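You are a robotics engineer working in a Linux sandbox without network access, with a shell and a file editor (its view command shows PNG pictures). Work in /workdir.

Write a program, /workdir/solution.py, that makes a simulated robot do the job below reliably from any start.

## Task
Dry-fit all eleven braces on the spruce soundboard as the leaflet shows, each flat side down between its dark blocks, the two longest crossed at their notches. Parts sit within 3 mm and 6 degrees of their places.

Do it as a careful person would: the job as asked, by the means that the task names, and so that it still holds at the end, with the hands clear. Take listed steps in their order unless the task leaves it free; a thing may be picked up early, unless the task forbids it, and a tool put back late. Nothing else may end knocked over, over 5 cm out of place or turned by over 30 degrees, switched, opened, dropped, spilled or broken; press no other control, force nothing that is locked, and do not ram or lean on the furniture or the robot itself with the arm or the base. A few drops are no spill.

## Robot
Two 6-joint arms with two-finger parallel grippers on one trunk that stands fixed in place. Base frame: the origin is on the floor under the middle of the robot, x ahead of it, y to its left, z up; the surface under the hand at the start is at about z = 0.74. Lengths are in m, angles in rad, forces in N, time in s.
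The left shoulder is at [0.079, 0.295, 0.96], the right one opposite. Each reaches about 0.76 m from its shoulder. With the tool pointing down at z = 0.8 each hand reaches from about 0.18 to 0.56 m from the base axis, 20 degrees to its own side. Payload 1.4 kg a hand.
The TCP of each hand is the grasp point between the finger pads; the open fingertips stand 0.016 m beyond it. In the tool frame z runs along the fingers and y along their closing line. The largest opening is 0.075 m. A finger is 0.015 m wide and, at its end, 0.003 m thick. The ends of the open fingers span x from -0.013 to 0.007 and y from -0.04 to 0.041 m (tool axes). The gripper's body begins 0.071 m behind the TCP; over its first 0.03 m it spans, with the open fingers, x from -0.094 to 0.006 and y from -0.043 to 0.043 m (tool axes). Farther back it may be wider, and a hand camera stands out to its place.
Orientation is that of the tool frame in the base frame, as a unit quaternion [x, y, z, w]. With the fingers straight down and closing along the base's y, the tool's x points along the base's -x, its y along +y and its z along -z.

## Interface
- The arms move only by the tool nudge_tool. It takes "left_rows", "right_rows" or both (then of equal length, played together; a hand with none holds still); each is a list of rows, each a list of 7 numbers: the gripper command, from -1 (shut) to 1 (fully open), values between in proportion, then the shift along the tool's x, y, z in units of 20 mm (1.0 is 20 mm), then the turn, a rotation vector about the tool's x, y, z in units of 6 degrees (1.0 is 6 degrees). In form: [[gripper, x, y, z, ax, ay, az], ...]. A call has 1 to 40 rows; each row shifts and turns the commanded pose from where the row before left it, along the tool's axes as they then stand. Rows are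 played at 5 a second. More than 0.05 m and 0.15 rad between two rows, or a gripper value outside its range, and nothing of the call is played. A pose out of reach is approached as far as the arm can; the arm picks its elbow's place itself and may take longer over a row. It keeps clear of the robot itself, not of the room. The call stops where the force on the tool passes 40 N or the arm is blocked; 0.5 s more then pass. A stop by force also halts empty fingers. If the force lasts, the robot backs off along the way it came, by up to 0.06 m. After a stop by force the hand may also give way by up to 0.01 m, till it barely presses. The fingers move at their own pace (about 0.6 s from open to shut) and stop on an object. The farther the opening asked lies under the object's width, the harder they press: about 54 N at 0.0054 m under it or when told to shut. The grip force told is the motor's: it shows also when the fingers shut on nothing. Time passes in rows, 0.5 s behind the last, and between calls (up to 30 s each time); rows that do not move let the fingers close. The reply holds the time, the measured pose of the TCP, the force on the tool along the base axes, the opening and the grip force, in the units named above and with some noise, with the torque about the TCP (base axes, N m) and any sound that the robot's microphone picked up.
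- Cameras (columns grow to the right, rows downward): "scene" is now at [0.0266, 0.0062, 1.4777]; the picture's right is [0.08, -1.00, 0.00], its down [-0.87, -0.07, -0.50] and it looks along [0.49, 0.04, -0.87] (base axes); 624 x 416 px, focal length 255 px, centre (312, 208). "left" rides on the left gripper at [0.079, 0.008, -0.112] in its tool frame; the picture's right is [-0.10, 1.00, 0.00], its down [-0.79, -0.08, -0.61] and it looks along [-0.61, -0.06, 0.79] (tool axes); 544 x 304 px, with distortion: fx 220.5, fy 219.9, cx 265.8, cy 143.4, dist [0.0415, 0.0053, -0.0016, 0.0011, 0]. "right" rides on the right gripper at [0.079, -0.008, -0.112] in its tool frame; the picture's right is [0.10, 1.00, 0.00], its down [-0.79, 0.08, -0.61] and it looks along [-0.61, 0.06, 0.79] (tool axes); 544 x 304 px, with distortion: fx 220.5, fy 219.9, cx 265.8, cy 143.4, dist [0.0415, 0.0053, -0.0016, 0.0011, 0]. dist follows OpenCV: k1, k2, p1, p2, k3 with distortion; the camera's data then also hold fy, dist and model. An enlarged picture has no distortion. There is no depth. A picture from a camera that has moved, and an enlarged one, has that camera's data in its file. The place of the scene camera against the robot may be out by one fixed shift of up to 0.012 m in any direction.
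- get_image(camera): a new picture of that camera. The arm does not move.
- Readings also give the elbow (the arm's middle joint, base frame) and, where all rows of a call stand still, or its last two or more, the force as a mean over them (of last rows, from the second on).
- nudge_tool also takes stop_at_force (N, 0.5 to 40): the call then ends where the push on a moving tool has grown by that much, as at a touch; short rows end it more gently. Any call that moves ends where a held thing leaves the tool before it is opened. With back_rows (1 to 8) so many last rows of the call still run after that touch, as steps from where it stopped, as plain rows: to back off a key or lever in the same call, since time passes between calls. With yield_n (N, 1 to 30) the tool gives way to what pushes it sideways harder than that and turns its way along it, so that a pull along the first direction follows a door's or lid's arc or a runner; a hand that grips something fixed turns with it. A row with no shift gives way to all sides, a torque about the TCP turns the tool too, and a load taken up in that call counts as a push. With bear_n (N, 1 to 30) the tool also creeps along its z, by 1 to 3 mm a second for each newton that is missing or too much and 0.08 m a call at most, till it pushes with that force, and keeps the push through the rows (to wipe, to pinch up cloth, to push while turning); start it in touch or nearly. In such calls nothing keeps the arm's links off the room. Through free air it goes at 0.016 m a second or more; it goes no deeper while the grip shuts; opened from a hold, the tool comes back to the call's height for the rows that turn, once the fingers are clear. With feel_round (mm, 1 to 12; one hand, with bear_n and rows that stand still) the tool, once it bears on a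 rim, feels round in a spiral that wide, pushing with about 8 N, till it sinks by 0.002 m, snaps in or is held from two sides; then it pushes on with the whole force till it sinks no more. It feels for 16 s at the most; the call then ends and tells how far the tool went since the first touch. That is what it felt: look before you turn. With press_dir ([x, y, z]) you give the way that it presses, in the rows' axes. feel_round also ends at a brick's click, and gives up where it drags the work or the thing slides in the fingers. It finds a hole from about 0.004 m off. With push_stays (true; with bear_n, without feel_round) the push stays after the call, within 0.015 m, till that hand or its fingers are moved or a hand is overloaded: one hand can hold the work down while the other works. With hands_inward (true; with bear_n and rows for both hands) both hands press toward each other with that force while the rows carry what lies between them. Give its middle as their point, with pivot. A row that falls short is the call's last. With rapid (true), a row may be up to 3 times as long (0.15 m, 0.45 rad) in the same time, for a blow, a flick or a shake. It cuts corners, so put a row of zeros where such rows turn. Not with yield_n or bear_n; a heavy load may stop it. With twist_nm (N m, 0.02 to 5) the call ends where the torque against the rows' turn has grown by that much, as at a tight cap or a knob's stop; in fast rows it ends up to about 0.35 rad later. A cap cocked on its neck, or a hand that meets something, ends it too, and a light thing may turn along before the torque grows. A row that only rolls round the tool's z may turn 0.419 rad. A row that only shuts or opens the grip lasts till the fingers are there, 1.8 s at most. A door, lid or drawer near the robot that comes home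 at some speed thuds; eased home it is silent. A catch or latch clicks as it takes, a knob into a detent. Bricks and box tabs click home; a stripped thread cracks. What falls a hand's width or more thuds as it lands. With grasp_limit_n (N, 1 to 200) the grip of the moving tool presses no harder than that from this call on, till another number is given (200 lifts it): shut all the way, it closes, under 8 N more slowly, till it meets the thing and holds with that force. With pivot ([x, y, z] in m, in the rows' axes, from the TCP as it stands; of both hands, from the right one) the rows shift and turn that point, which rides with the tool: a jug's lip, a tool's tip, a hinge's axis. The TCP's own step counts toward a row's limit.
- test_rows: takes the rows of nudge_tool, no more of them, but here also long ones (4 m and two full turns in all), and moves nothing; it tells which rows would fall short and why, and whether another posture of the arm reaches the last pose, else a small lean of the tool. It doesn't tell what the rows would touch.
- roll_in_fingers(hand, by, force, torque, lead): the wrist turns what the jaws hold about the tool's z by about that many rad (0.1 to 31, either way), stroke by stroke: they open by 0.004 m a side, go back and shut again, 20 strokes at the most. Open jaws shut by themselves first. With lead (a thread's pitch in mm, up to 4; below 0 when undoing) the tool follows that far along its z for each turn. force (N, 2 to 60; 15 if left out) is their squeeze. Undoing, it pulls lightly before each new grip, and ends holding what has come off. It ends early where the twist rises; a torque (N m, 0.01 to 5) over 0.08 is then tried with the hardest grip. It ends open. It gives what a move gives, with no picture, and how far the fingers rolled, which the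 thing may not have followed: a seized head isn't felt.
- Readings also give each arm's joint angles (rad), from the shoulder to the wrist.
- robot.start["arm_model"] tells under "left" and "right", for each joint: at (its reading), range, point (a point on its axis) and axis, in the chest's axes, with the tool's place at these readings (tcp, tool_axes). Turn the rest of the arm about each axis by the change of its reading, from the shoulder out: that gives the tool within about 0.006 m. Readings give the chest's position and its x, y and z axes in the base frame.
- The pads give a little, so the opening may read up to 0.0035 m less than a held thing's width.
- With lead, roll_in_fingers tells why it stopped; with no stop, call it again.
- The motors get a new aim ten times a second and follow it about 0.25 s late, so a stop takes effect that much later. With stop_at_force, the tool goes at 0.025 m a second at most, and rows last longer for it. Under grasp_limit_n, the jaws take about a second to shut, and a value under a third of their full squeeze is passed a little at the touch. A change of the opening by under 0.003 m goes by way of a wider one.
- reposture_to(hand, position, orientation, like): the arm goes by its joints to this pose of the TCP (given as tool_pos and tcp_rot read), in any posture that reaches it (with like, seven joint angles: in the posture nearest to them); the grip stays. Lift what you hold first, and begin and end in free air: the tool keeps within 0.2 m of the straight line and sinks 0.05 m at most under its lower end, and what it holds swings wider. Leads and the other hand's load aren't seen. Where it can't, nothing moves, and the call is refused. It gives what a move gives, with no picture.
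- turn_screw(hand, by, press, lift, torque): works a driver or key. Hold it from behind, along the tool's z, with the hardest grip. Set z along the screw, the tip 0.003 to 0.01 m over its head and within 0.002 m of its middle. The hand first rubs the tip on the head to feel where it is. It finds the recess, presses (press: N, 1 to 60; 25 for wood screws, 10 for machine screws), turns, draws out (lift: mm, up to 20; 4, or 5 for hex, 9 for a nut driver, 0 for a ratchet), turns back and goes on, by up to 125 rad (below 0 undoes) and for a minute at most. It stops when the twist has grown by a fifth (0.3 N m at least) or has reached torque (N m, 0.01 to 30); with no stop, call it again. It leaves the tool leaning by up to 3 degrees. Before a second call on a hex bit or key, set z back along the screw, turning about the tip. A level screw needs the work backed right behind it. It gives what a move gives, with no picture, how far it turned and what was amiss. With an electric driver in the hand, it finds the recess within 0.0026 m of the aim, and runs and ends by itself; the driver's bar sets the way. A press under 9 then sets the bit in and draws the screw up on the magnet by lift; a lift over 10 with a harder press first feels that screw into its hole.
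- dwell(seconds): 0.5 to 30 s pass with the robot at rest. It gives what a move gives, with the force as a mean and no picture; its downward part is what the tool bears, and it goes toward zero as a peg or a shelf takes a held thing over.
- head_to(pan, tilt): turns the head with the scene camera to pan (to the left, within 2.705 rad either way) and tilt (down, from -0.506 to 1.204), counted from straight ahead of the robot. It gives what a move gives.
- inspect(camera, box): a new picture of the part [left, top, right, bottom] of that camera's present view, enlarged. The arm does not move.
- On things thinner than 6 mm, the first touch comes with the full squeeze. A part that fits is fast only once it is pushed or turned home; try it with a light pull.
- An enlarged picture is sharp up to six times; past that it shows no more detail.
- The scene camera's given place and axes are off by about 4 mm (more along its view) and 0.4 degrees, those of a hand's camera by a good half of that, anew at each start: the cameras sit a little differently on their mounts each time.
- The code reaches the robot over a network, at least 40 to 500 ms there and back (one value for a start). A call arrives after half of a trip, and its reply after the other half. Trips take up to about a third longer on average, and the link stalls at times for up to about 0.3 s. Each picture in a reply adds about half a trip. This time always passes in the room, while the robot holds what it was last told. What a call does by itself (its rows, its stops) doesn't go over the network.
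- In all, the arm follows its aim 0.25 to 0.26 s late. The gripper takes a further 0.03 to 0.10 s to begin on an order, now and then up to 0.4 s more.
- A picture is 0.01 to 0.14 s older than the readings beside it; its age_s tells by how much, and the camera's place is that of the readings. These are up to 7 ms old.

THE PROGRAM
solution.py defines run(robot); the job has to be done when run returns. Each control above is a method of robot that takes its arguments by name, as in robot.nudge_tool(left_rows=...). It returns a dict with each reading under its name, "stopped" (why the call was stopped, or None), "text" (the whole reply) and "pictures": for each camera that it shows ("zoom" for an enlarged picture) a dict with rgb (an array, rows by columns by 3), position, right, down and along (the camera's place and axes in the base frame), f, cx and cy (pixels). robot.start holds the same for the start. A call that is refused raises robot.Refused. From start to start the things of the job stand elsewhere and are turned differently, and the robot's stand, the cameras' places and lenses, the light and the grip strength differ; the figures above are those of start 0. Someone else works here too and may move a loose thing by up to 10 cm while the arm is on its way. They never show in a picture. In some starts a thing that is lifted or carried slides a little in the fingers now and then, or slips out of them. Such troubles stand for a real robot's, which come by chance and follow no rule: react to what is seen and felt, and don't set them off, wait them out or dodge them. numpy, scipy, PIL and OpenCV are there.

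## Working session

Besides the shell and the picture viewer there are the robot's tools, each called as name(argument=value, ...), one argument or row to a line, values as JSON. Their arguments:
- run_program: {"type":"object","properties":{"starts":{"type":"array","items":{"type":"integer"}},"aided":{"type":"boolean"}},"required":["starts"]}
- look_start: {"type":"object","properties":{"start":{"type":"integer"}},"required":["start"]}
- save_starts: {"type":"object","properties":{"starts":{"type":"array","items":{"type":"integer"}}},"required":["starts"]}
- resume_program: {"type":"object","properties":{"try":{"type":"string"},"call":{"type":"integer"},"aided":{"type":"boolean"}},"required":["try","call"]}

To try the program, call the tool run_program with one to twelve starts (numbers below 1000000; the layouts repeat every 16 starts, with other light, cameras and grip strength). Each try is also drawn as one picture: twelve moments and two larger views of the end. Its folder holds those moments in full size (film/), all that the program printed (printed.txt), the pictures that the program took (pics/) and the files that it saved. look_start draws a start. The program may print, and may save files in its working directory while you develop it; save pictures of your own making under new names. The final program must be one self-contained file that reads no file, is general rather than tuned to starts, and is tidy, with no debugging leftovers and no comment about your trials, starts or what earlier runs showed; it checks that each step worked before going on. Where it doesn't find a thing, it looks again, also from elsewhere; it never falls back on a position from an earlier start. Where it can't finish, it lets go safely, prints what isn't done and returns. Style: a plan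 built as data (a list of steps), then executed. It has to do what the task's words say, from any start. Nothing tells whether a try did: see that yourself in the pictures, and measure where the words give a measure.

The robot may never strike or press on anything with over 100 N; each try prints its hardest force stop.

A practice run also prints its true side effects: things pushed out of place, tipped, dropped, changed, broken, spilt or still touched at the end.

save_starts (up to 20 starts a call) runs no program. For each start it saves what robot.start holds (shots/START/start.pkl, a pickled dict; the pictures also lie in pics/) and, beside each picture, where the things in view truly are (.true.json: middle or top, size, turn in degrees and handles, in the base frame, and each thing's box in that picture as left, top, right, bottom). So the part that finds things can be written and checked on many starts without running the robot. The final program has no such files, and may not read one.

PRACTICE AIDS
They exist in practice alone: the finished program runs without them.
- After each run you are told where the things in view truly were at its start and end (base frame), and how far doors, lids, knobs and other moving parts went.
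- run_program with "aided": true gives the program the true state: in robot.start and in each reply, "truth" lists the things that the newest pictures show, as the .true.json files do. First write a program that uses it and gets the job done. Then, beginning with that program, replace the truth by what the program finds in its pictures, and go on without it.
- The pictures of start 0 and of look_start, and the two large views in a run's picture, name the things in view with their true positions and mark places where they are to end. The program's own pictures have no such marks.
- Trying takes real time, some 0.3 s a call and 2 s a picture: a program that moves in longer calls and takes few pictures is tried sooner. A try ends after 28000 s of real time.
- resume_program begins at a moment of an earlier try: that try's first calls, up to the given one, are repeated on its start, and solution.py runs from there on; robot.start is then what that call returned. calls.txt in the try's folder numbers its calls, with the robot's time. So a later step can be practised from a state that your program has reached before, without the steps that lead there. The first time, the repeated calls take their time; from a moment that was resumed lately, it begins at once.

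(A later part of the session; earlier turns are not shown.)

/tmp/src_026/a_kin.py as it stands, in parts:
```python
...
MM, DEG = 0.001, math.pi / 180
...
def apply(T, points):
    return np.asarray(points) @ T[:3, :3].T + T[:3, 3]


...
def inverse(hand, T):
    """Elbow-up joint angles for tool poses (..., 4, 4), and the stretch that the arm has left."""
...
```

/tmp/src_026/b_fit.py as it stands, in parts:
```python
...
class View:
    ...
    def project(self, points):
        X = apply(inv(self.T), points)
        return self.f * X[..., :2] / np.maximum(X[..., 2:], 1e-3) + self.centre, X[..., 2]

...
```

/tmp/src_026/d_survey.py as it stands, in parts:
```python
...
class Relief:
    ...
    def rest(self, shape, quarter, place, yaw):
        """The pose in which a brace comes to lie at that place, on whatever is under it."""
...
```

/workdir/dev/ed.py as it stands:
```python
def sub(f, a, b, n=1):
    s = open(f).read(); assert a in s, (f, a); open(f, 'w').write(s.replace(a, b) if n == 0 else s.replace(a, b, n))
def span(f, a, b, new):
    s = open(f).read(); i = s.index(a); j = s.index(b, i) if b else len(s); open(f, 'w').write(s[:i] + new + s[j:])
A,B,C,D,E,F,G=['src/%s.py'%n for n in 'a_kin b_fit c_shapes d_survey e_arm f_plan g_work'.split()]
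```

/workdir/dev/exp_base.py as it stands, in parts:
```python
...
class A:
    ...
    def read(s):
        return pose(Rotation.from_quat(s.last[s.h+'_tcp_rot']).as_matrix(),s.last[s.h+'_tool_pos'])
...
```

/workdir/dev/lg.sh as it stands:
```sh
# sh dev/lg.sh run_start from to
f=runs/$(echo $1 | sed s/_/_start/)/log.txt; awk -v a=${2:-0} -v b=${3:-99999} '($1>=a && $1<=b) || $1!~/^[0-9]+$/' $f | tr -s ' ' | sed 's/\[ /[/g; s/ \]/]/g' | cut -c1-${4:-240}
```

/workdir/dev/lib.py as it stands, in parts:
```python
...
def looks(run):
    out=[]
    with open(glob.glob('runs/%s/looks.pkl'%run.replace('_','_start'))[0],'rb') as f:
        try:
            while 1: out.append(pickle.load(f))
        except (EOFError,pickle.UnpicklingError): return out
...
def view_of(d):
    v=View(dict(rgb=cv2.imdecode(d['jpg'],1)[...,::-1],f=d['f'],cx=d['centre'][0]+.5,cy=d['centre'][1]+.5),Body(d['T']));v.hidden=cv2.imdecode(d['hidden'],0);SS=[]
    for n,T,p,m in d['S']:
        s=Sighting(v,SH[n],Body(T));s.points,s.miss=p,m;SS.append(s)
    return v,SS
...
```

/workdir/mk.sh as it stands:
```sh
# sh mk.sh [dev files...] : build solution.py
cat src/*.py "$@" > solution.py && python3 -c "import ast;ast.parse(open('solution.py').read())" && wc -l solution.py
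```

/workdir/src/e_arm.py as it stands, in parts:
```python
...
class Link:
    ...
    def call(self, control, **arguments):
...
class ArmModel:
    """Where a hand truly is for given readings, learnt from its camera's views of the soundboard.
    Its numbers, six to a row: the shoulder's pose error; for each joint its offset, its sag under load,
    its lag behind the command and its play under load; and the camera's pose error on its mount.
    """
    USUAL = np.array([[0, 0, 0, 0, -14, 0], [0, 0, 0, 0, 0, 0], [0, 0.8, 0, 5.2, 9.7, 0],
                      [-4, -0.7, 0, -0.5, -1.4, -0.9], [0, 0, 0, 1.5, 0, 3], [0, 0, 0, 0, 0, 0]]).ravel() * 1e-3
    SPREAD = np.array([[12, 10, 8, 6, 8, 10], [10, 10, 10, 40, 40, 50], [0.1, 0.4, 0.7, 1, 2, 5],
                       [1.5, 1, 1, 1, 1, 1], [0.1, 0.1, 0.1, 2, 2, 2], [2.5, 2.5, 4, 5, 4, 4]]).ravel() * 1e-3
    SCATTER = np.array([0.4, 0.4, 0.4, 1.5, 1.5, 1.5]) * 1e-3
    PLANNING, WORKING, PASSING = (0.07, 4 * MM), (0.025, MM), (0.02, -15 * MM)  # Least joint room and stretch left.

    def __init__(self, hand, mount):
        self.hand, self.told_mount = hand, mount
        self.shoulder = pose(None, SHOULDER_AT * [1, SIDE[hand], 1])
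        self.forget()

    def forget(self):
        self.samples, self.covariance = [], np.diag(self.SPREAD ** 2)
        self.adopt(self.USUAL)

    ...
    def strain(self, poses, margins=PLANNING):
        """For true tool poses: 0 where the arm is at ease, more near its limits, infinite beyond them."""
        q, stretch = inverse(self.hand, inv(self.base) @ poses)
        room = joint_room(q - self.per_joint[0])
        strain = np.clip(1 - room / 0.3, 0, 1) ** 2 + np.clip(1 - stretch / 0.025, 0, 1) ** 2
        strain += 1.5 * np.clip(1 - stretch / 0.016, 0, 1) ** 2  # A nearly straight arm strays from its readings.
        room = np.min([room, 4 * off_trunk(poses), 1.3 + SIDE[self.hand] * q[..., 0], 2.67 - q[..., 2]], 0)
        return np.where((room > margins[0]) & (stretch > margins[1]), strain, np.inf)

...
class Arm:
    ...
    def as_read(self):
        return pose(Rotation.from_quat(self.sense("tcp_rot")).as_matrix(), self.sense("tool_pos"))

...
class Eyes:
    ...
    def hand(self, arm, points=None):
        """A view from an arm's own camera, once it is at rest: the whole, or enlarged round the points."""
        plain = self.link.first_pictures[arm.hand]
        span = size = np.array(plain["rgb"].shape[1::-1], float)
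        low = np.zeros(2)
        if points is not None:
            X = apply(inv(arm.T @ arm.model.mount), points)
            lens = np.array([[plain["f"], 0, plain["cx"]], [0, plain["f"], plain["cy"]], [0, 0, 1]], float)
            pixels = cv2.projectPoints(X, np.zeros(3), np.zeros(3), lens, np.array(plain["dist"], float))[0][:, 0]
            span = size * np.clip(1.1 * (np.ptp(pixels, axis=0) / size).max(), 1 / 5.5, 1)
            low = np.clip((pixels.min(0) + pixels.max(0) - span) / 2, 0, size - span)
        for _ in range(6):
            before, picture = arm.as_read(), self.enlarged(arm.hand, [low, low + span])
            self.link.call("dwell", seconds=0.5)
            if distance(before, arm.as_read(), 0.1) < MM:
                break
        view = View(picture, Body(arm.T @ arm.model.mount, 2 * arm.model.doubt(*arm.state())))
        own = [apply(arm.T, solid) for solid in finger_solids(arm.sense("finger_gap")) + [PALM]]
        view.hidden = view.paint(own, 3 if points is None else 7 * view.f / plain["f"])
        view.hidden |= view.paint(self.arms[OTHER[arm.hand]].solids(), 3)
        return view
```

```bash
cd /workdir && python3 - <<'E'
exec(open('dev/ed.py').read())
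sub(E,'''        strain += 1.5 * np.clip(1 - stretch / 0.016, 0, 1) ** 2  # A nearly straight arm strays from its readings.
''','''        strain += 1.5 * np.clip(1 - stretch / self.NEARLY_STRAIGHT, 0, 1) ** 2
''')
sub(E,'''  # Least joint room and stretch left.
''','''  # Least joint room and stretch left.
    NEARLY_STRAIGHT = 16 * MM  # With less stretch left, the hand strays from its readings and is slow to come to rest.
''')
sub(E,'''        for _ in range(6):
            before, picture = arm.as_read()''','''        if inverse(arm.hand, arm.as_read())[1] < ArmModel.NEARLY_STRAIGHT:
            self.link.call("dwell", seconds=2.5)
        for _ in range(6):
            before, picture = arm.as_read()''')
E
awk 'length>120' src/*.py; sh mk.sh dev/hooks.py; rm -rf runs/018* runs/019* runs/022*
```

```text
2503 solution.py
```

run_program(
  starts=[48,83,71,87,56,58,149,36,75,45,46,63],
)

```text
start 48: the program ran to its end; ended at 1714 s after 773 calls; force stops 0; side effects: none; picture: runs/031_start48/film.png
truly, at the start (base frame, m): long cross brace middle [0.404, 0.364, 0.758], turned -5.0 degrees; thick shoulder bar middle [0.46, 0.407, 0.758], turned -5.0 degrees; short finger brace middle [0.293, 0.423, 0.756], turned -5.0 degrees; short tone bar middle [0.357, 0.528, 0.752], turned 84.0 degrees; long finger brace middle [0.402, 0.461, 0.756], turned -5.0 degrees; long finger brace middle [0.301, 0.47, 0.756], turned -5.0 degrees; short cross brace middle [0.387, -0.232, 0.758], turned -163.0 degrees; long tone bar middle [0.425, -0.423, 0.747], turned 152.0 degrees; short finger brace middle [0.295, -0.287, 0.756], turned 0.0 degrees; medium tone bar middle [0.59, -0.281, 0.753], turned 120.0 degrees; flat neck graft middle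 [0.312, -0.335, 0.754], turned 0.0 degrees; spruce soundboard middle [0.405, 0.05, 0.752], turned -90.0 degrees; grey brace board middle [0.408, 0.412, 0.747], turned -95.0 degrees; black brace board middle [0.4, -0.287, 0.747], turned -90.0 degrees; bracing leaflet middle [0.697, 0.024, 0.873], turned -91.0 degrees
truly, at the end (base frame, m): long cross brace middle [0.38, 0.032, 0.768], turned -135.0 degrees; thick shoulder bar middle [0.406, 0.198, 0.768], turned 0.0 degrees; short finger brace middle [0.301, -0.007, 0.766], turned -45.0 degrees; short tone bar middle [0.423, -0.136, 0.766], turned 8.0 degrees; long finger brace middle [0.331, 0.033, 0.766], turned -45.0 degrees; long finger brace middle [0.48, 0.033, 0.766], turned -135.0 degrees; short cross brace middle [0.424, 0.038, 0.768], turned -45.0 degrees; long tone bar middle [0.397, -0.063, 0.767], turned -172.0 degrees; short finger brace middle [0.51, -0.006, 0.766], turned 45.0 degrees; medium tone bar middle [0.426, -0.1, 0.767], turned 8.0 degrees; flat neck graft middle [0.406, 0.238, 0.764], turned -180.0 degrees; grey brace board middle [0.408, 0.411, 0.747], turned -95.0 degrees; black brace board middle [0.4, -0.287, 0.747], turned -90.0 degrees; blue patch lead middle [0.538, -0.7, 0.743]
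setback: the flat neck graft does not lie where it was
All eleven braces sit between their blocks.
end 1708.0 real 1874 cpu 91

start 83: the program ran to its end; ended at 1940 s after 984 calls; force stops 0; side effects: none; picture: runs/031_start83/film.png
truly, at the start (base frame, m): long cross brace middle [0.546, 0.32, 0.758], turned 1.0 degrees; thick shoulder bar middle [0.664, 0.508, 0.748], turned -168.0 degrees; short finger brace middle [0.453, 0.358, 0.756], turned -118.0 degrees; short tone bar middle [0.406, 0.569, 0.746], turned -135.0 degrees; long finger brace middle [0.534, 0.416, 0.756], turned 1.0 degrees; long finger brace middle [0.432, 0.414, 0.756], turned 1.0 degrees; short cross brace middle [0.55, -0.239, 0.758], turned 0.0 degrees; long tone bar middle [0.55, -0.192, 0.747], turned 0.0 degrees; short finger brace middle [0.445, -0.287, 0.756], turned 0.0 degrees; medium tone bar middle [0.601, -0.432, 0.747], turned 42.0 degrees; flat neck graft middle [0.45, -0.428, 0.744], turned 80.0 degrees; black brace board middle [0.55, -0.287, 0.747], turned -90.0 degrees; grey brace board middle [0.545, 0.368, 0.747], turned -89.0 degrees
truly, at the end (base frame, m): long cross brace middle [0.529, 0.032, 0.768], turned -135.0 degrees; thick shoulder bar middle [0.555, 0.198, 0.768], turned -180.0 degrees; short finger brace middle [0.451, -0.006, 0.766], turned 136.0 degrees; short tone bar middle [0.573, -0.136, 0.766], turned 8.0 degrees; long finger brace middle [0.48, 0.034, 0.766], turned -45.0 degrees; long finger brace middle [0.63, 0.034, 0.766], turned -135.0 degrees; short cross brace middle [0.574, 0.038, 0.768], turned -45.0 degrees; long tone bar middle [0.546, -0.063, 0.767], turned 8.0 degrees; short finger brace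 middle [0.659, -0.006, 0.766], turned 45.0 degrees; medium tone bar middle [0.574, -0.1, 0.767], turned 8.0 degrees; flat neck graft middle [0.555, 0.238, 0.764], turned -180.0 degrees
setback: the short cross brace needs a new grip
All eleven braces sit between their blocks.
end 1936.9 real 2300 cpu 130

start 71: the program ran to its end; ended at 2020 s after 1016 calls; force stops 0; side effects: none; picture: runs/031_start71/film.png
truly, at the start (base frame, m): long cross brace middle [0.5, 0.342, 0.758], turned 10.0 degrees; thick shoulder bar middle [0.543, 0.399, 0.758], turned 10.0 degrees; short finger brace middle [0.378, 0.37, 0.756], turned 10.0 degrees; short tone bar middle [0.647, 0.491, 0.746], turned -57.0 degrees; long finger brace middle [0.488, 0.415, 0.753], turned 22.0 degrees; long finger brace middle [0.373, 0.418, 0.756], turned 10.0 degrees; short cross brace middle [0.483, -0.225, 0.758], turned -3.0 degrees; long tone bar middle [0.542, -0.276, 0.757], turned -3.0 degrees; short finger brace middle [0.375, -0.268, 0.756], turned -3.0 degrees; medium tone bar middle [0.391, -0.419, 0.747], turned 137.0 degrees; flat neck graft middle [0.556, -0.444, 0.744], turned 63.0 degrees; spruce soundboard middle [0.505, 0.05, 0.752], turned -90.0 degrees; black brace board middle [0.48, -0.273, 0.747], turned -93.0 degrees; grey brace board middle [0.492, 0.39, 0.747], turned -80.0 degrees
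truly, at the end (base frame, m): long cross brace middle [0.479, 0.032, 0.768], turned -135.0 degrees; thick shoulder bar middle [0.504, 0.198, 0.768], turned 0.0 degrees; short finger brace middle [0.402, -0.007, 0.766], turned -45.0 degrees; short tone bar middle [0.524, -0.136, 0.766], turned 8.0 degrees; long finger brace middle [0.43, 0.035, 0.766], turned -45.0 degrees; long finger brace middle [0.58, 0.034, 0.766], turned -135.0 degrees; short cross brace middle [0.524, 0.038, 0.768], turned -45.0 degrees; long tone bar middle [0.497, -0.063, 0.767], turned 8.0 degrees; short finger brace middle [0.61, -0.006, 0.766], turned 45.0 degrees; medium tone bar middle [0.525, -0.1, 0.767], turned -172.0 degrees; flat neck graft middle [0.506, 0.239, 0.764], turned -180.0 degrees; grey brace board middle [0.492, 0.39, 0.747], turned -80.0 degrees
setback: stopped in row 40 (left hand): the held thing left the tool; the commanded pose is now the measured one
setback: the fingers did not get hold of the flat neck graft
All eleven braces sit between their blocks.
end 2018.0 real 2373 cpu 152

start 87: the program ran to its end; ended at 1874 s after 961 calls; force stops 0; side effects: none; picture: runs/031_start87/film.png
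truly, at the start (base frame, m): long cross brace middle [0.5, 0.342, 0.758], turned 10.0 degrees; thick shoulder bar middle [0.543, 0.398, 0.758], turned 10.0 degrees; short finger brace middle [0.379, 0.37, 0.756], turned 10.0 degrees; short tone bar middle [0.647, 0.491, 0.746], turned -57.0 degrees; long finger brace middle [0.488, 0.415, 0.753], turned 22.0 degrees; long finger brace middle [0.373, 0.418, 0.756], turned 10.0 degrees; short cross brace middle [0.483, -0.225, 0.758], turned -3.0 degrees; long tone bar middle [0.542, -0.277, 0.757], turned -3.0 degrees; short finger brace middle [0.375, -0.268, 0.756], turned -3.0 degrees; medium tone bar middle [0.391, -0.419, 0.747], turned 137.0 degrees; flat neck graft middle [0.556, -0.445, 0.744], turned 63.0 degrees; grey brace board middle [0.492, 0.389, 0.747], turned -80.0 degrees; black brace board middle [0.48, -0.273, 0.747], turned -93.0 degrees
truly, at the end (base frame, m): long cross brace middle [0.48, 0.032, 0.768], turned -135.0 degrees; thick shoulder bar middle [0.504, 0.198, 0.768], turned 0.0 degrees; short finger brace middle [0.609, -0.007, 0.766], turned -135.0 degrees; short tone bar middle [0.523, -0.137, 0.766], turned 8.0 degrees; long finger brace middle [0.43, 0.034, 0.766], turned -45.0 degrees; long finger brace middle [0.579, 0.033, 0.766], turned -135.0 degrees; short cross brace middle [0.524, 0.038, 0.768], turned -45.0 degrees; long tone bar middle [0.496, -0.063, 0.767], turned 8.0 degrees; short finger brace middle [0.4, -0.006, 0.766], turned 135.0 degrees; medium tone bar middle [0.525, -0.1, 0.767], turned -172.0 degrees; flat neck graft middle [0.506, 0.238, 0.764], turned 180.0 degrees; grey brace board middle [0.492, 0.39, 0.747], turned -80.0 degrees
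All eleven braces sit between their blocks.
end 1872.5 real 2255 cpu 146

start 56: the program ran to its end; ended at 2239 s after 971 calls; force stops 0; side effects: none; picture: runs/031_start56/film.png
truly, at the start (base frame, m): long cross brace middle [0.5, 0.289, 0.758], turned 0.0 degrees; thick shoulder bar middle [0.491, 0.449, 0.748], turned 161.0 degrees; short finger brace middle [0.4, 0.322, 0.756], turned -34.0 degrees; short tone bar middle [0.609, 0.337, 0.756], turned -148.0 degrees; long finger brace middle [0.49, 0.385, 0.756], turned 0.0 degrees; long finger brace middle [0.409, 0.369, 0.756], turned 178.0 degrees; short cross brace middle [0.506, -0.288, 0.758], turned -2.0 degrees; long tone bar middle [0.411, -0.25, 0.743], turned 178.0 degrees; short finger brace middle [0.35, -0.339, 0.756], turned 160.0 degrees; medium tone bar middle [0.612, -0.374, 0.757], turned -157.0 degrees; flat neck graft middle [0.405, -0.439, 0.751], turned 80.0 degrees; grey brace board middle [0.5, 0.337, 0.747], turned -90.0 degrees; black brace board middle [0.505, -0.336, 0.747], turned -92.0 degrees
truly, at the end (base frame, m): long cross brace middle [0.48, -0.018, 0.768], turned -135.0 degrees; thick shoulder bar middle [0.504, 0.148, 0.768], turned -180.0 degrees; short finger brace middle [0.401, -0.056, 0.766], turned -45.0 degrees; short tone bar middle [0.524, -0.186, 0.766], turned 8.0 degrees; long finger brace middle [0.579, -0.017, 0.766], turned 45.0 degrees; long finger brace middle [0.43, -0.015, 0.766], turned 135.0 degrees; short cross brace middle [0.524, -0.012, 0.768], turned -45.0 degrees; long tone bar middle [0.497, -0.113, 0.767], turned 8.0 degrees; short finger brace middle [0.609, -0.057, 0.766], turned -135.0 degrees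; medium tone bar middle [0.524, -0.15, 0.767], turned -172.0 degrees; flat neck graft middle [0.506, 0.188, 0.764], turned -180.0 degrees; black brace board middle [0.505, -0.336, 0.747], turned -92.0 degrees; grey brace board middle [0.5, 0.334, 0.747], turned -89.0 degrees
setback: the fingers did not get hold of the long finger brace
All eleven braces sit between their blocks.
end 2232.4 real 2553 cpu 119

start 58: the program ran to its end; ended at 1539 s after 855 calls; force stops 0; side effects: none; picture: runs/031_start58/film.png
truly, at the start (base frame, m): long cross brace middle [0.453, 0.356, 0.758], turned 11.0 degrees; thick shoulder bar middle [0.495, 0.413, 0.758], turned 11.0 degrees; short finger brace middle [0.331, 0.382, 0.756], turned 11.0 degrees; short tone bar middle [0.538, 0.542, 0.752], turned -58.0 degrees; long finger brace middle [0.426, 0.449, 0.756], turned 11.0 degrees; long finger brace middle [0.325, 0.429, 0.756], turned 11.0 degrees; short cross brace middle [0.45, -0.239, 0.758], turned 0.0 degrees; long tone bar middle [0.466, -0.195, 0.747], turned -180.0 degrees; short finger brace middle [0.319, -0.296, 0.756], turned 154.0 degrees; medium tone bar middle [0.351, -0.411, 0.747], turned -42.0 degrees; flat neck graft middle [0.53, -0.408, 0.744], turned -164.0 degrees; grey brace board middle [0.444, 0.403, 0.747], turned -79.0 degrees; black brace board middle [0.45, -0.287, 0.747], turned -90.0 degrees
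truly, at the end (base frame, m): long cross brace middle [0.43, 0.032, 0.768], turned -135.0 degrees; thick shoulder bar middle [0.456, 0.198, 0.768], turned 0.0 degrees; short finger brace middle [0.558, -0.006, 0.766], turned -135.0 degrees; short tone bar middle [0.473, -0.135, 0.766], turned 8.0 degrees; long finger brace middle [0.381, 0.034, 0.766], turned -45.0 degrees; long finger brace middle [0.529, 0.033, 0.766], turned -135.0 degrees; short cross brace middle [0.474, 0.039, 0.768], turned -45.0 degrees; long tone bar middle [0.448, -0.063, 0.767], turned -172.0 degrees; short finger brace middle [0.35, -0.006, 0.766], turned 135.0 degrees; medium tone bar middle [0.476, -0.1, 0.767], turned 8.0 degrees; flat neck graft middle [0.455, 0.239, 0.764], turned 0.0 degrees; grey brace board middle [0.444, 0.403, 0.747], turned -79.0 degrees; black brace board middle [0.45, -0.287, 0.747], turned -90.0 degrees
setback: the short cross brace needs a new grip
All eleven braces sit between their blocks.
end 1537.3 real 1729 cpu 97

start 149: the program ran to its end; ended at 2167 s after 1092 calls; force stops 1, the hardest at 40 N; side effects: none; picture: runs/031_start149/film.png
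truly, at the start (base frame, m): long cross brace middle [0.5, 0.389, 0.758], turned 0.0 degrees; thick shoulder bar middle [0.39, 0.534, 0.748], turned -9.0 degrees; short finger brace middle [0.373, 0.437, 0.756], turned -178.0 degrees; short tone bar middle [0.765, 0.442, 0.746], turned -77.0 degrees; long finger brace middle [0.478, 0.472, 0.756], turned 22.0 degrees; long finger brace middle [0.388, 0.485, 0.756], turned 0.0 degrees; short cross brace middle [0.505, -0.198, 0.758], turned 2.0 degrees; long tone bar middle [0.695, -0.244, 0.755], turned -20.0 degrees; short finger brace middle [0.394, -0.228, 0.756], turned 175.0 degrees; medium tone bar middle [0.434, -0.366, 0.753], turned -66.0 degrees; flat neck graft middle [0.573, -0.334, 0.75], turned 171.0 degrees; grey brace board middle [0.5, 0.437, 0.747], turned -90.0 degrees; black brace board middle [0.507, -0.246, 0.747], turned -88.0 degrees
truly, at the end (base frame, m): long cross brace middle [0.479, 0.082, 0.768], turned -135.0 degrees; thick shoulder bar middle [0.505, 0.248, 0.768], turned 0.0 degrees; short finger brace middle [0.402, 0.043, 0.766], turned 135.0 degrees; short tone bar middle [0.523, -0.086, 0.766], turned -172.0 degrees; long finger brace middle [0.579, 0.083, 0.766], turned 45.0 degrees; long finger brace middle [0.43, 0.083, 0.766], turned -45.0 degrees; short cross brace middle [0.524, 0.088, 0.768], turned -45.0 degrees; long tone bar middle [0.496, -0.013, 0.767], turned 8.0 degrees; short finger brace middle [0.609, 0.044, 0.766], turned -135.0 degrees; medium tone bar middle [0.524, -0.05, 0.767], turned 8.0 degrees; flat neck graft middle [0.505, 0.288, 0.764], turned 180.0 degrees; grey brace board middle [0.5, 0.437, 0.747], turned -90.0 degrees
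setback: the thick shoulder bar does not lie where it was
setback: stopped in row 1 (left hand): the force on the tool passed its limit at 40 N (the readings are from after the stop); the commanded pose is now the measured one
All eleven braces sit between their blocks.
end 2165.4 real 2710 cpu 160

start 36: the program ran to its end; ended at 1927 s after 837 calls; force stops 0; side effects: none; picture: runs/031_start36/film.png
truly, at the start (base frame, m): long cross brace middle [0.44, 0.281, 0.758], turned -4.0 degrees; thick shoulder bar middle [0.495, 0.325, 0.758], turned -4.0 degrees; short finger brace middle [0.341, 0.321, 0.756], turned 163.0 degrees; short tone bar middle [0.281, 0.428, 0.746], turned 68.0 degrees; long finger brace middle [0.437, 0.378, 0.756], turned -4.0 degrees; long finger brace middle [0.34, 0.4, 0.756], turned 97.0 degrees; short cross brace middle [0.45, -0.289, 0.758], turned 0.0 degrees; long tone bar middle [0.512, -0.337, 0.757], turned 0.0 degrees; short finger brace middle [0.383, -0.327, 0.756], turned -150.0 degrees; medium tone bar middle [0.585, -0.432, 0.755], turned -73.0 degrees; flat neck graft middle [0.354, -0.445, 0.744], turned -177.0 degrees; spruce soundboard middle [0.455, 0.0, 0.752], turned -90.0 degrees; grey brace board middle [0.443, 0.329, 0.747], turned -94.0 degrees; black brace board middle [0.45, -0.337, 0.747], turned -90.0 degrees
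truly, at the end (base frame, m): long cross brace middle [0.43, -0.018, 0.768], turned -135.0 degrees; thick shoulder bar middle [0.456, 0.148, 0.768], turned 0.0 degrees; short finger brace middle [0.351, -0.055, 0.766], turned 135.0 degrees; short tone bar middle [0.475, -0.186, 0.766], turned -172.0 degrees; long finger brace middle [0.529, -0.017, 0.766], turned -135.0 degrees; long finger brace middle [0.38, -0.015, 0.766], turned 135.0 degrees; short cross brace middle [0.474, -0.011, 0.768], turned -45.0 degrees; long tone bar middle [0.447, -0.113, 0.767], turned 8.0 degrees; short finger brace middle [0.558, -0.056, 0.766], turned -135.0 degrees; medium tone bar middle [0.475, -0.15, 0.767], turned 8.0 degrees; flat neck graft middle [0.456, 0.188, 0.764], turned 0.0 degrees; grey brace board middle [0.443, 0.329, 0.747], turned -94.0 degrees; black brace board middle [0.45, -0.337, 0.747], turned -90.0 degrees
All eleven braces sit between their blocks.
end 1919.9 real 2106 cpu 93

start 75: the program ran to its end; ended at 2108 s after 974 calls; force stops 0; side effects: none; picture: runs/031_start75/film.png
truly, at the start (base frame, m): long cross brace middle [0.495, 0.175, 0.758], turned -1.0 degrees; thick shoulder bar middle [0.478, 0.378, 0.748], turned -168.0 degrees; short finger brace middle [0.381, 0.225, 0.756], turned -1.0 degrees; short tone bar middle [0.432, 0.319, 0.746], turned -10.0 degrees; long finger brace middle [0.487, 0.271, 0.756], turned -1.0 degrees; long finger brace middle [0.385, 0.273, 0.756], turned -1.0 degrees; short cross brace middle [0.485, -0.38, 0.758], turned -169.0 degrees; long tone bar middle [0.685, -0.441, 0.747], turned -89.0 degrees; short finger brace middle [0.372, -0.437, 0.756], turned -6.0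 degrees; medium tone bar middle [0.547, -0.546, 0.753], turned 48.0 degrees; flat neck graft middle [0.429, -0.635, 0.744], turned -73.0 degrees; black brace board middle [0.5, -0.437, 0.747], turned -90.0 degrees; grey brace board middle [0.496, 0.223, 0.747], turned -91.0 degrees
truly, at the end (base frame, m): long cross brace middle [0.48, -0.118, 0.768], turned -135.0 degrees; thick shoulder bar middle [0.504, 0.048, 0.768], turned 180.0 degrees; short finger brace middle [0.401, -0.156, 0.766], turned -45.0 degrees; short tone bar middle [0.525, -0.286, 0.766], turned -172.0 degrees; long finger brace middle [0.429, -0.116, 0.766], turned -45.0 degrees; long finger brace middle [0.579, -0.117, 0.766], turned -135.0 degrees; short cross brace middle [0.524, -0.111, 0.768], turned -45.0 degrees; long tone bar middle [0.497, -0.214, 0.767], turned 8.0 degrees; medium tone bar middle [0.526, -0.25, 0.767], turned 8.0 degrees; flat neck graft middle [0.505, 0.088, 0.764], turned 0.0 degrees; black brace board middle [0.5, -0.437, 0.747], turned -90.0 degrees
setback: the short finger brace does not sit between its blocks
setback: the short finger brace lies otherwise than it seemed
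All eleven braces sit between their blocks.
end 2103.3 real 2553 cpu 117

start 45: the program ran to its end; ended at 1564 s after 861 calls; force stops 0; side effects: none; picture: runs/031_start45/film.png
truly, at the start (base frame, m): long cross brace middle [0.438, 0.302, 0.758], turned 3.0 degrees; thick shoulder bar middle [0.487, 0.352, 0.758], turned 3.0 degrees; short finger brace middle [0.331, 0.359, 0.756], turned 176.0 degrees; short tone bar middle [0.583, 0.429, 0.756], turned -7.0 degrees; long finger brace middle [0.423, 0.397, 0.756], turned 3.0 degrees; long finger brace middle [0.321, 0.392, 0.756], turned 3.0 degrees; short cross brace middle [0.449, -0.281, 0.758], turned 0.0 degrees; long tone bar middle [0.572, -0.39, 0.757], turned 137.0 degrees; short finger brace middle [0.344, -0.329, 0.756], turned 0.0 degrees; medium tone bar middle [0.467, -0.483, 0.747], turned 0.0 degrees; flat neck graft middle [0.3, -0.45, 0.75], turned -80.0 degrees; black brace board middle [0.449, -0.329, 0.747], turned -90.0 degrees; spruce soundboard middle [0.455, 0.0, 0.752], turned -90.0 degrees; grey brace board middle [0.435, 0.35, 0.747], turned -87.0 degrees
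truly, at the end (base frame, m): long cross brace middle [0.43, -0.018, 0.768], turned -135.0 degrees; thick shoulder bar middle [0.456, 0.148, 0.768], turned 0.0 degrees; short finger brace middle [0.351, -0.056, 0.766], turned 135.0 degrees; short tone bar middle [0.475, -0.186, 0.766], turned -172.0 degrees; long finger brace middle [0.529, -0.017, 0.766], turned -135.0 degrees; long finger brace middle [0.38, -0.017, 0.766], turned -45.0 degrees; short cross brace middle [0.474, -0.012, 0.768], turned -45.0 degrees; long tone bar middle [0.446, -0.113, 0.767], turned -172.0 degrees; short finger brace middle [0.558, -0.057, 0.766], turned 45.0 degrees; medium tone bar middle [0.476, -0.15, 0.767], turned 8.0 degrees; flat neck graft middle [0.455, 0.188, 0.764], turned 180.0 degrees; grey brace board middle [0.435, 0.347, 0.747], turned -87.0 degrees; black brace board middle [0.449, -0.329, 0.747], turned -90.0 degrees
All eleven braces sit between their blocks.
end 1562.7 real 1770 cpu 92

start 46: the program ran to its end; ended at 1654 s after 799 calls; force stops 0; side effects: none; picture: runs/031_start46/film.png
truly, at the start (base frame, m): long cross brace middle [0.452, 0.38, 0.758], turned -1.0 degrees; thick shoulder bar middle [0.505, 0.427, 0.758], turned -1.0 degrees; short finger brace middle [0.338, 0.43, 0.756], turned -1.0 degrees; short tone bar middle [0.521, 0.587, 0.746], turned 19.0 degrees; long finger brace middle [0.444, 0.476, 0.756], turned -1.0 degrees; long finger brace middle [0.342, 0.478, 0.756], turned -1.0 degrees; short cross brace middle [0.447, -0.181, 0.758], turned -1.0 degrees; long tone bar middle [0.508, -0.23, 0.757], turned -1.0 degrees; short finger brace middle [0.329, -0.241, 0.756], turned -153.0 degrees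; medium tone bar middle [0.52, -0.363, 0.747], turned -38.0 degrees; flat neck graft middle [0.344, -0.356, 0.744], turned 27.0 degrees; grey brace board middle [0.453, 0.428, 0.747], turned -91.0 degrees; black brace board middle [0.446, -0.229, 0.747], turned -91.0 degrees; blue patch lead middle [0.588, -0.65, 0.743]
truly, at the end (base frame, m): long cross brace middle [0.43, 0.082, 0.768], turned -135.0 degrees; thick shoulder bar middle [0.455, 0.248, 0.768], turned 0.0 degrees; short finger brace middle [0.558, 0.043, 0.766], turned -135.0 degrees; short tone bar middle [0.474, -0.086, 0.766], turned 8.0 degrees; long finger brace middle [0.381, 0.084, 0.766], turned -45.0 degrees; long finger brace middle [0.529, 0.083, 0.766], turned -135.0 degrees; short cross brace middle [0.474, 0.089, 0.768], turned -45.0 degrees; long tone bar middle [0.447, -0.013, 0.767], turned 8.0 degrees; short finger brace middle [0.351, 0.044, 0.766], turned -45.0 degrees; medium tone bar middle [0.475, -0.05, 0.767], turned 8.0 degrees; flat neck graft middle [0.456, 0.288, 0.764], turned 180.0 degrees; grey brace board middle [0.453, 0.428, 0.747], turned -91.0 degrees
All eleven braces sit between their blocks.
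end 1649.5 real 1841 cpu 91

start 63: the program ran to its end; ended at 1744 s after 827 calls; force stops 0; side effects: none; picture: runs/031_start63/film.png
truly, at the start (base frame, m): long cross brace middle [0.401, 0.283, 0.758], turned -6.0 degrees; thick shoulder bar middle [0.458, 0.326, 0.758], turned -6.0 degrees; short finger brace middle [0.292, 0.343, 0.756], turned -6.0 degrees; short tone bar middle [0.49, 0.423, 0.753], turned 102.0 degrees; long finger brace middle [0.401, 0.38, 0.756], turned -6.0 degrees; long finger brace middle [0.315, 0.4, 0.756], turned -155.0 degrees; short cross brace middle [0.396, -0.281, 0.758], turned 4.0 degrees; long tone bar middle [0.546, -0.339, 0.757], turned -174.0 degrees; short finger brace middle [0.373, -0.335, 0.756], turned 111.0 degrees; medium tone bar middle [0.486, -0.428, 0.754], turned -118.0 degrees; flat neck graft middle [0.343, -0.453, 0.744], turned -3.0 degrees; black brace board middle [0.399, -0.329, 0.747], turned -86.0 degrees; spruce soundboard middle [0.405, 0.0, 0.752], turned -90.0 degrees; grey brace board middle [0.406, 0.331, 0.747], turned -96.0 degrees
truly, at the end (base frame, m): long cross brace middle [0.38, -0.018, 0.768], turned -135.0 degrees; thick shoulder bar middle [0.405, 0.148, 0.768], turned 0.0 degrees; short finger brace middle [0.301, -0.057, 0.766], turned -45.0 degrees; short tone bar middle [0.423, -0.186, 0.766], turned 8.0 degrees; long finger brace middle [0.479, -0.017, 0.766], turned -135.0 degrees; long finger brace middle [0.33, -0.016, 0.766], turned 135.0 degrees; short cross brace middle [0.424, -0.012, 0.768], turned -45.0 degrees; long tone bar middle [0.396, -0.114, 0.767], turned -172.0 degrees; short finger brace middle [0.509, -0.056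, 0.766], turned -135.0 degrees; medium tone bar middle [0.426, -0.15, 0.767], turned -172.0 degrees; flat neck graft middle [0.406, 0.188, 0.764], turned 180.0 degrees; black brace board middle [0.399, -0.329, 0.747], turned -86.0 degrees; grey brace board middle [0.406, 0.331, 0.747], turned -96.0 degrees; blue patch lead middle [0.538, -0.75, 0.743]
setback: the medium tone bar lies otherwise than it seemed
setback: the short tone bar does not lie where it was
All eleven braces sit between their blocks.
end 1738.8 real 1985 cpu 123
```

```bash
cd /workdir && ls runs | tail -30 && du -sh runs && df -h . | tail -1 && awk 'length>120' src/*.py | head && cat mk.sh && cat dev/lib.py
```

```text
024_start85
025_start85
026_start117
026_start133
026_start18
026_start38
026_start43
026_start47
026_start49
026_start50
026_start55
026_start59
026_start65
026_start76
027_start39
028_start39
029_start39
030_start39
031_start149
031_start36
031_start45
031_start46
031_start48
031_start56
031_start58
031_start63
031_start71
031_start75
031_start83
031_start87
2.7G	runs
/dev/vda        252G  4.2G   77G   6% /
# sh mk.sh [dev files...] : build solution.py
cat src/*.py "$@" > solution.py && python3 -c "import ast;ast.parse(open('solution.py').read())" && wc -l solution.py
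import pickle,sys,glob,time
sys.path.insert(0,'dev');from plot import *
for _f in sorted(glob.glob('src/*.py')): exec(compile(open(_f).read(),_f,'exec'))
np.set_printoptions(precision=2,suppress=True,linewidth=170,sign=' ')
def yaw_of(T): return math.atan2(T[1, 0], T[0, 0])
def camT(p): return pose(orthonormal(np.array([p['right'],p['down'],p['along']]).T),p['position'])
def sv(s): return pickle.load(open('runs/%s_start%d/sv.pkl'%('008' if s<8 else '009',s),'rb'))
def draw(SS,k=1):
    im=cv2.resize(SS[0].view.rgb.astype('u1'),None,fx=k,fy=k,interpolation=cv2.INTER_CUBIC)
    for S in SS:
      px=S.view.project(apply(S.body.T,S.points))[0]
      for p,m in zip(px,S.miss): cv2.circle(im,tuple(np.round((p+.5)*k-.5).astype(int).tolist()),1,(0,255,0) if abs(m)<1 else (255,0,0),-1)
    return im[...,::-1]
import json,os
for _f in('dev/a.png','dev/b.png'):
    if os.path.exists(_f): os.remove(_f)
def truth(s):
    th={}
    for t in sv(s)['truth']+[t for c in['scene','left','right'] for t in json.load(open(f'shots/{s}/pics/000_{c}.true.json'))['things']]:
        if not any(u['name']==t['name'] and np.linalg.norm(np.subtract(u['centre'],t['centre']))<.01 for u in th.values()): th[len(th)]=t
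    return list(th.values())
def crop(S,k=3,m=25,size=None):
    S=S if isinstance(S,list) else [S];v=S[0].view
    px=v.project(apply(S[0].body.T,S[0].shape.edges[:,0]))[0];lo=np.clip(px.min(0)-m,0,np.array(v.rgb.shape[1::-1])-30).astype(int);hi=np.maximum(px.max(0)+m,lo+30).astype(int)
    im=v.rgb[lo[1]:hi[1],lo[0]:hi[0]].astype('u1')
    if size: k=min(size[0]/im.shape[1],size[1]/im.shape[0],4)
    im=cv2.resize(im,None,fx=k,fy=k,interpolation=cv2.INTER_CUBIC)
    for s in S:
      for p,e in zip(v.project(apply(s.body.T,s.points))[0],s.miss): cv2.circle(im,tuple(np.round((p-lo+.5)*k-.5).astype(int).tolist()),1,(0,255,0) if abs(e)<1 else (255,0,0),-1)
    return im[...,::-1].copy()
def bench_of(s):
    b=Bench();b.scene_error,b.soundboard,b.trays,Ts,h,b.clear=pickle.load(open('/tmp/bench%d.pkl'%s,'rb'));b.ground=Relief(h)
    for r,T in zip(b.braces,Ts): r.T=T
    return b
class FakeRobot:
    def __init__(s,k): s.start=pickle.load(open('shots/%d/start.pkl'%k,'rb'))
def arms_of(s):
    r=Link(FakeRobot(s));return {h:Arm(r,h) for h in HANDS}
def looks(run):
    out=[]
    with open(glob.glob('runs/%s/looks.pkl'%run.replace('_','_start'))[0],'rb') as f:
        try:
            while 1: out.append(pickle.load(f))
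        except (EOFError,pickle.UnpicklingError): return out
SH={s.shape.name:s.shape for s in LEAFLET_ORDER};SH['blocks']=BLOCKS
def view_of(d):
    v=View(dict(rgb=cv2.imdecode(d['jpg'],1)[...,::-1],f=d['f'],cx=d['centre'][0]+.5,cy=d['centre'][1]+.5),Body(d['T']));v.hidden=cv2.imdecode(d['hidden'],0);SS=[]
    for n,T,p,m in d['S']:
        s=Sighting(v,SH[n],Body(T));s.points,s.miss=p,m;SS.append(s)
    return v,SS
def show(d,k=1):
    v,SS=view_of(d);im=draw(SS,k).copy();c,_=cv2.findContours(cv2.resize(v.hidden,im.shape[1::-1],interpolation=0),cv2.RETR_LIST,cv2.CHAIN_APPROX_NONE);cv2.drawContours(im,c,-1,(255,255,0),1);return im
def state_at(run,call):
    L=[x for x in looks(run) if x['tag']=='survey'];l=min(L,key=lambda l:abs(l['call']-call));s=int(run.split('_')[1])%16
    v,_=view_of(l['views'][0]);b=Bench();b.soundboard=l['board']
    for r,T in zip(b.braces,l['braces']): r.T=T
    b.update(v);arms=arms_of(s)
    for h,a in arms.items(): m=l['models'][h];a.model=ArmModel(h,m[2]);a.model.adopt(m[0]);a.model.covariance=m[1]
    return b,arms,l
```

```bash
cd /workdir && sh dev/sh.sh 031_149 'passed its' 12 8 | cut -c1-260; cat dev/sh.sh; cat dev/v3.py
```

```text
 640 1248 examine 89%284,84%398,95%242 120/120 116/116 102/113 0.85 moved [0. -0.2 -0.3 0.8 0.8] roll 0 cam [-0.1 0.3 -0.1] 
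 645 1263 close: off [-1.1 -0.2 -0.1] gap 6.1 of 7.0 F 28.2
 647 1268 == INSERT
 653 1276 inhand 96%268,96%378,84%406 52/52 39/39 87/89 0.77 slid [-0.4 -0.2 -0.2 -0.8 -0.8] ends [-1.2 -7.5 -5.3 58.5 56.8] 
 661 1284 inhand w,95%221,96%404,84%424 50/50 26/26 82/101 0.74 slid [0. 0. 0.1 0.4 0.2] ends [-0.5 0.5 0.4 22.3 22.1] 
 662 1289 creep [0 0 0] ends [-2.1 0.8 0.6 5.6 4.4]
 663 1293 creep [0 0 4] ends [1. -0.7 -0.5 -0.3 0.3]
 668 1295 inhand 91%213,95%401,87%405 46/47 18/18 41/43 0.59 slid [0.1 0.1 0. 0.4 -0.4] ends [0.9 0.4 0.2 0.1 -0.2] 
 681 1324 examine 91%250,73%379,95%484 109/110 106/114 101/106 0.80 SEAT [0.9 0.1 0.1 -0. -0.] roll -0 cam [-0. 0.4 0.4] 
 689 1324 survey XXXXXXX.... board [0. -0. -0.]
 689 1324 == PICK long finger brace L-0/44 q0 roll0 c0.6 [397. 492.1 750.]
 696 1339 examine 0%0,41%308,56%241 63/69 58/60 61/69 0.83 moved [-0.4 -0.6 -0.6 0.9 0.5] roll 0 cam [-0. 0.3 0.2] 
 700 1351 TEXT nudge_tool stops so far: 1, the hardest at 40 N | stopped in row 1 (left hand): the force on the tool passed its limit at 40 N (the readings are from after the stop); the commanded pose is now the measured
 700 1351 SETBACK stopped in row 1 (left hand): the force on the tool passed its limit at 40 N (the readings are from after the stop); the commanded pose is now the measured one
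 700 1351 close: off [-1.4 -0.8 -0.1] gap 5.3 of 6.0 F 55.6
 715 1365 survey XXXXXXX.... board [0. -0. -0.]
 715 1365 == PICK long finger brace L+3/44 q0 roll0 c0.7 [487.1 479.6 750.2]
 722 1389 examine 76%23,89%16,91%20 76/76 67/70 72/72 0.91 moved [-0.3 -0.2 0. 0.7 0.4] roll 2 cam [0.4 0.3 0.1] 
 725 1400 close: off [-0.5 1. -1.5] gap 5.3 of 6.0 F 23.4
 727 1405 == INSERT
 735 1421 inhand 92%169,96%135,78%332 20/26 0/0 17/18 0.41 slid [1.9 0.5 0.5 0.6 0.2] ends [5.1 -0.6 -0.8 54.4 53.6] 
 742 1432 inhand 89%134,91%169,78%319 19/25 0/0 0/0 0.26 slid [0.2 0. 0. 0.2 0.1] ends [-1. 2.5 2.5 16.4 16.1] 
# sh dev/sh.sh run pattern before after
sh dev/lg.sh $1 0 9999 220 | grep -v -e ' home ' | grep -B$3 -A$4 -e "$2" | sed -E 's/^([0-9]+) [0-9]+ /\1 /; s/drift \[[^]]*\]//'
exec(open('dev/lib.py').read())
# python3 dev/v3.py run:call ... : crops round the brace in each view
ims=[]
for a in sys.argv[1:]:
    r,c=a.split(':');L=looks(r);l=min(L,key=lambda l:abs(l['call']-int(c)))
    row=[]
    for d in l['views']:
        v,SS=view_of(d)
        if SS: row.append(crop(SS,m=40,size=(420,260)))
    ims+=row+[np.zeros((10,10,3),'u1')]*(3-len(row))
grid(ims,3)
```

```bash
cd /workdir && sed -n '694,704p' runs/031_start149/calls.txt | cut -c1-400; ls runs/031_start149 | head -20; grep -n "def close\|def grasp\|def pick\|def take\|def touch\|def descend" src/*.py
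```

```text
694 1337.7 s nudge_tool
695 1337.8 s inspect
696 1338.9 s dwell
697 1343.7 s nudge_tool
698 1348.0 s nudge_tool
699 1349.4 s nudge_tool
700 1350.9 s nudge_tool
701 1353.9 s nudge_tool
702 1355.1 s nudge_tool
703 1355.9 s reposture_to
704 1356.7 s nudge_tool
calls.txt
film
film.png
log.txt
looks.pkl
pics
printed.txt
solution.py
src/b_fit.py:46:    def taken_by(self, camera):
src/f_plan.py:216:    def picks(self, T, rolls=(0,)):
src/g_work.py:302:    def pick_up(self, brace, pick):
src/g_work.py:318:    def close_on(self, brace, pick, goal):
```

```bash
cd /workdir && cat > dev/t50.py <<'EOF'
exec(open('dev/lib.py').read())
L=[x for x in looks(sys.argv[1]) if x['tag']=='survey'];l=L[-1]
v,_=view_of(l['views'][0])
B=l['board']
px=v.project(apply(B,np.array([[x,y,0] for x in(-.2,.2) for y in (-.26,.26)])))[0]
lo=np.clip(px.min(0),0,None).astype(int);hi=px.max(0).astype(int)
im=v.rgb[lo[1]:hi[1],lo[0]:hi[0]].astype('u1')
k=1100/im.shape[1]
cv2.imwrite('dev/a.png',cv2.resize(im,None,fx=k,fy=k,interpolation=cv2.INTER_CUBIC)[...,::-1])
print(v.rgb.shape,len(l['views']))
EOF
python3 dev/t50.py 031_75
```

```text
(824, 2472, 3) 1
```

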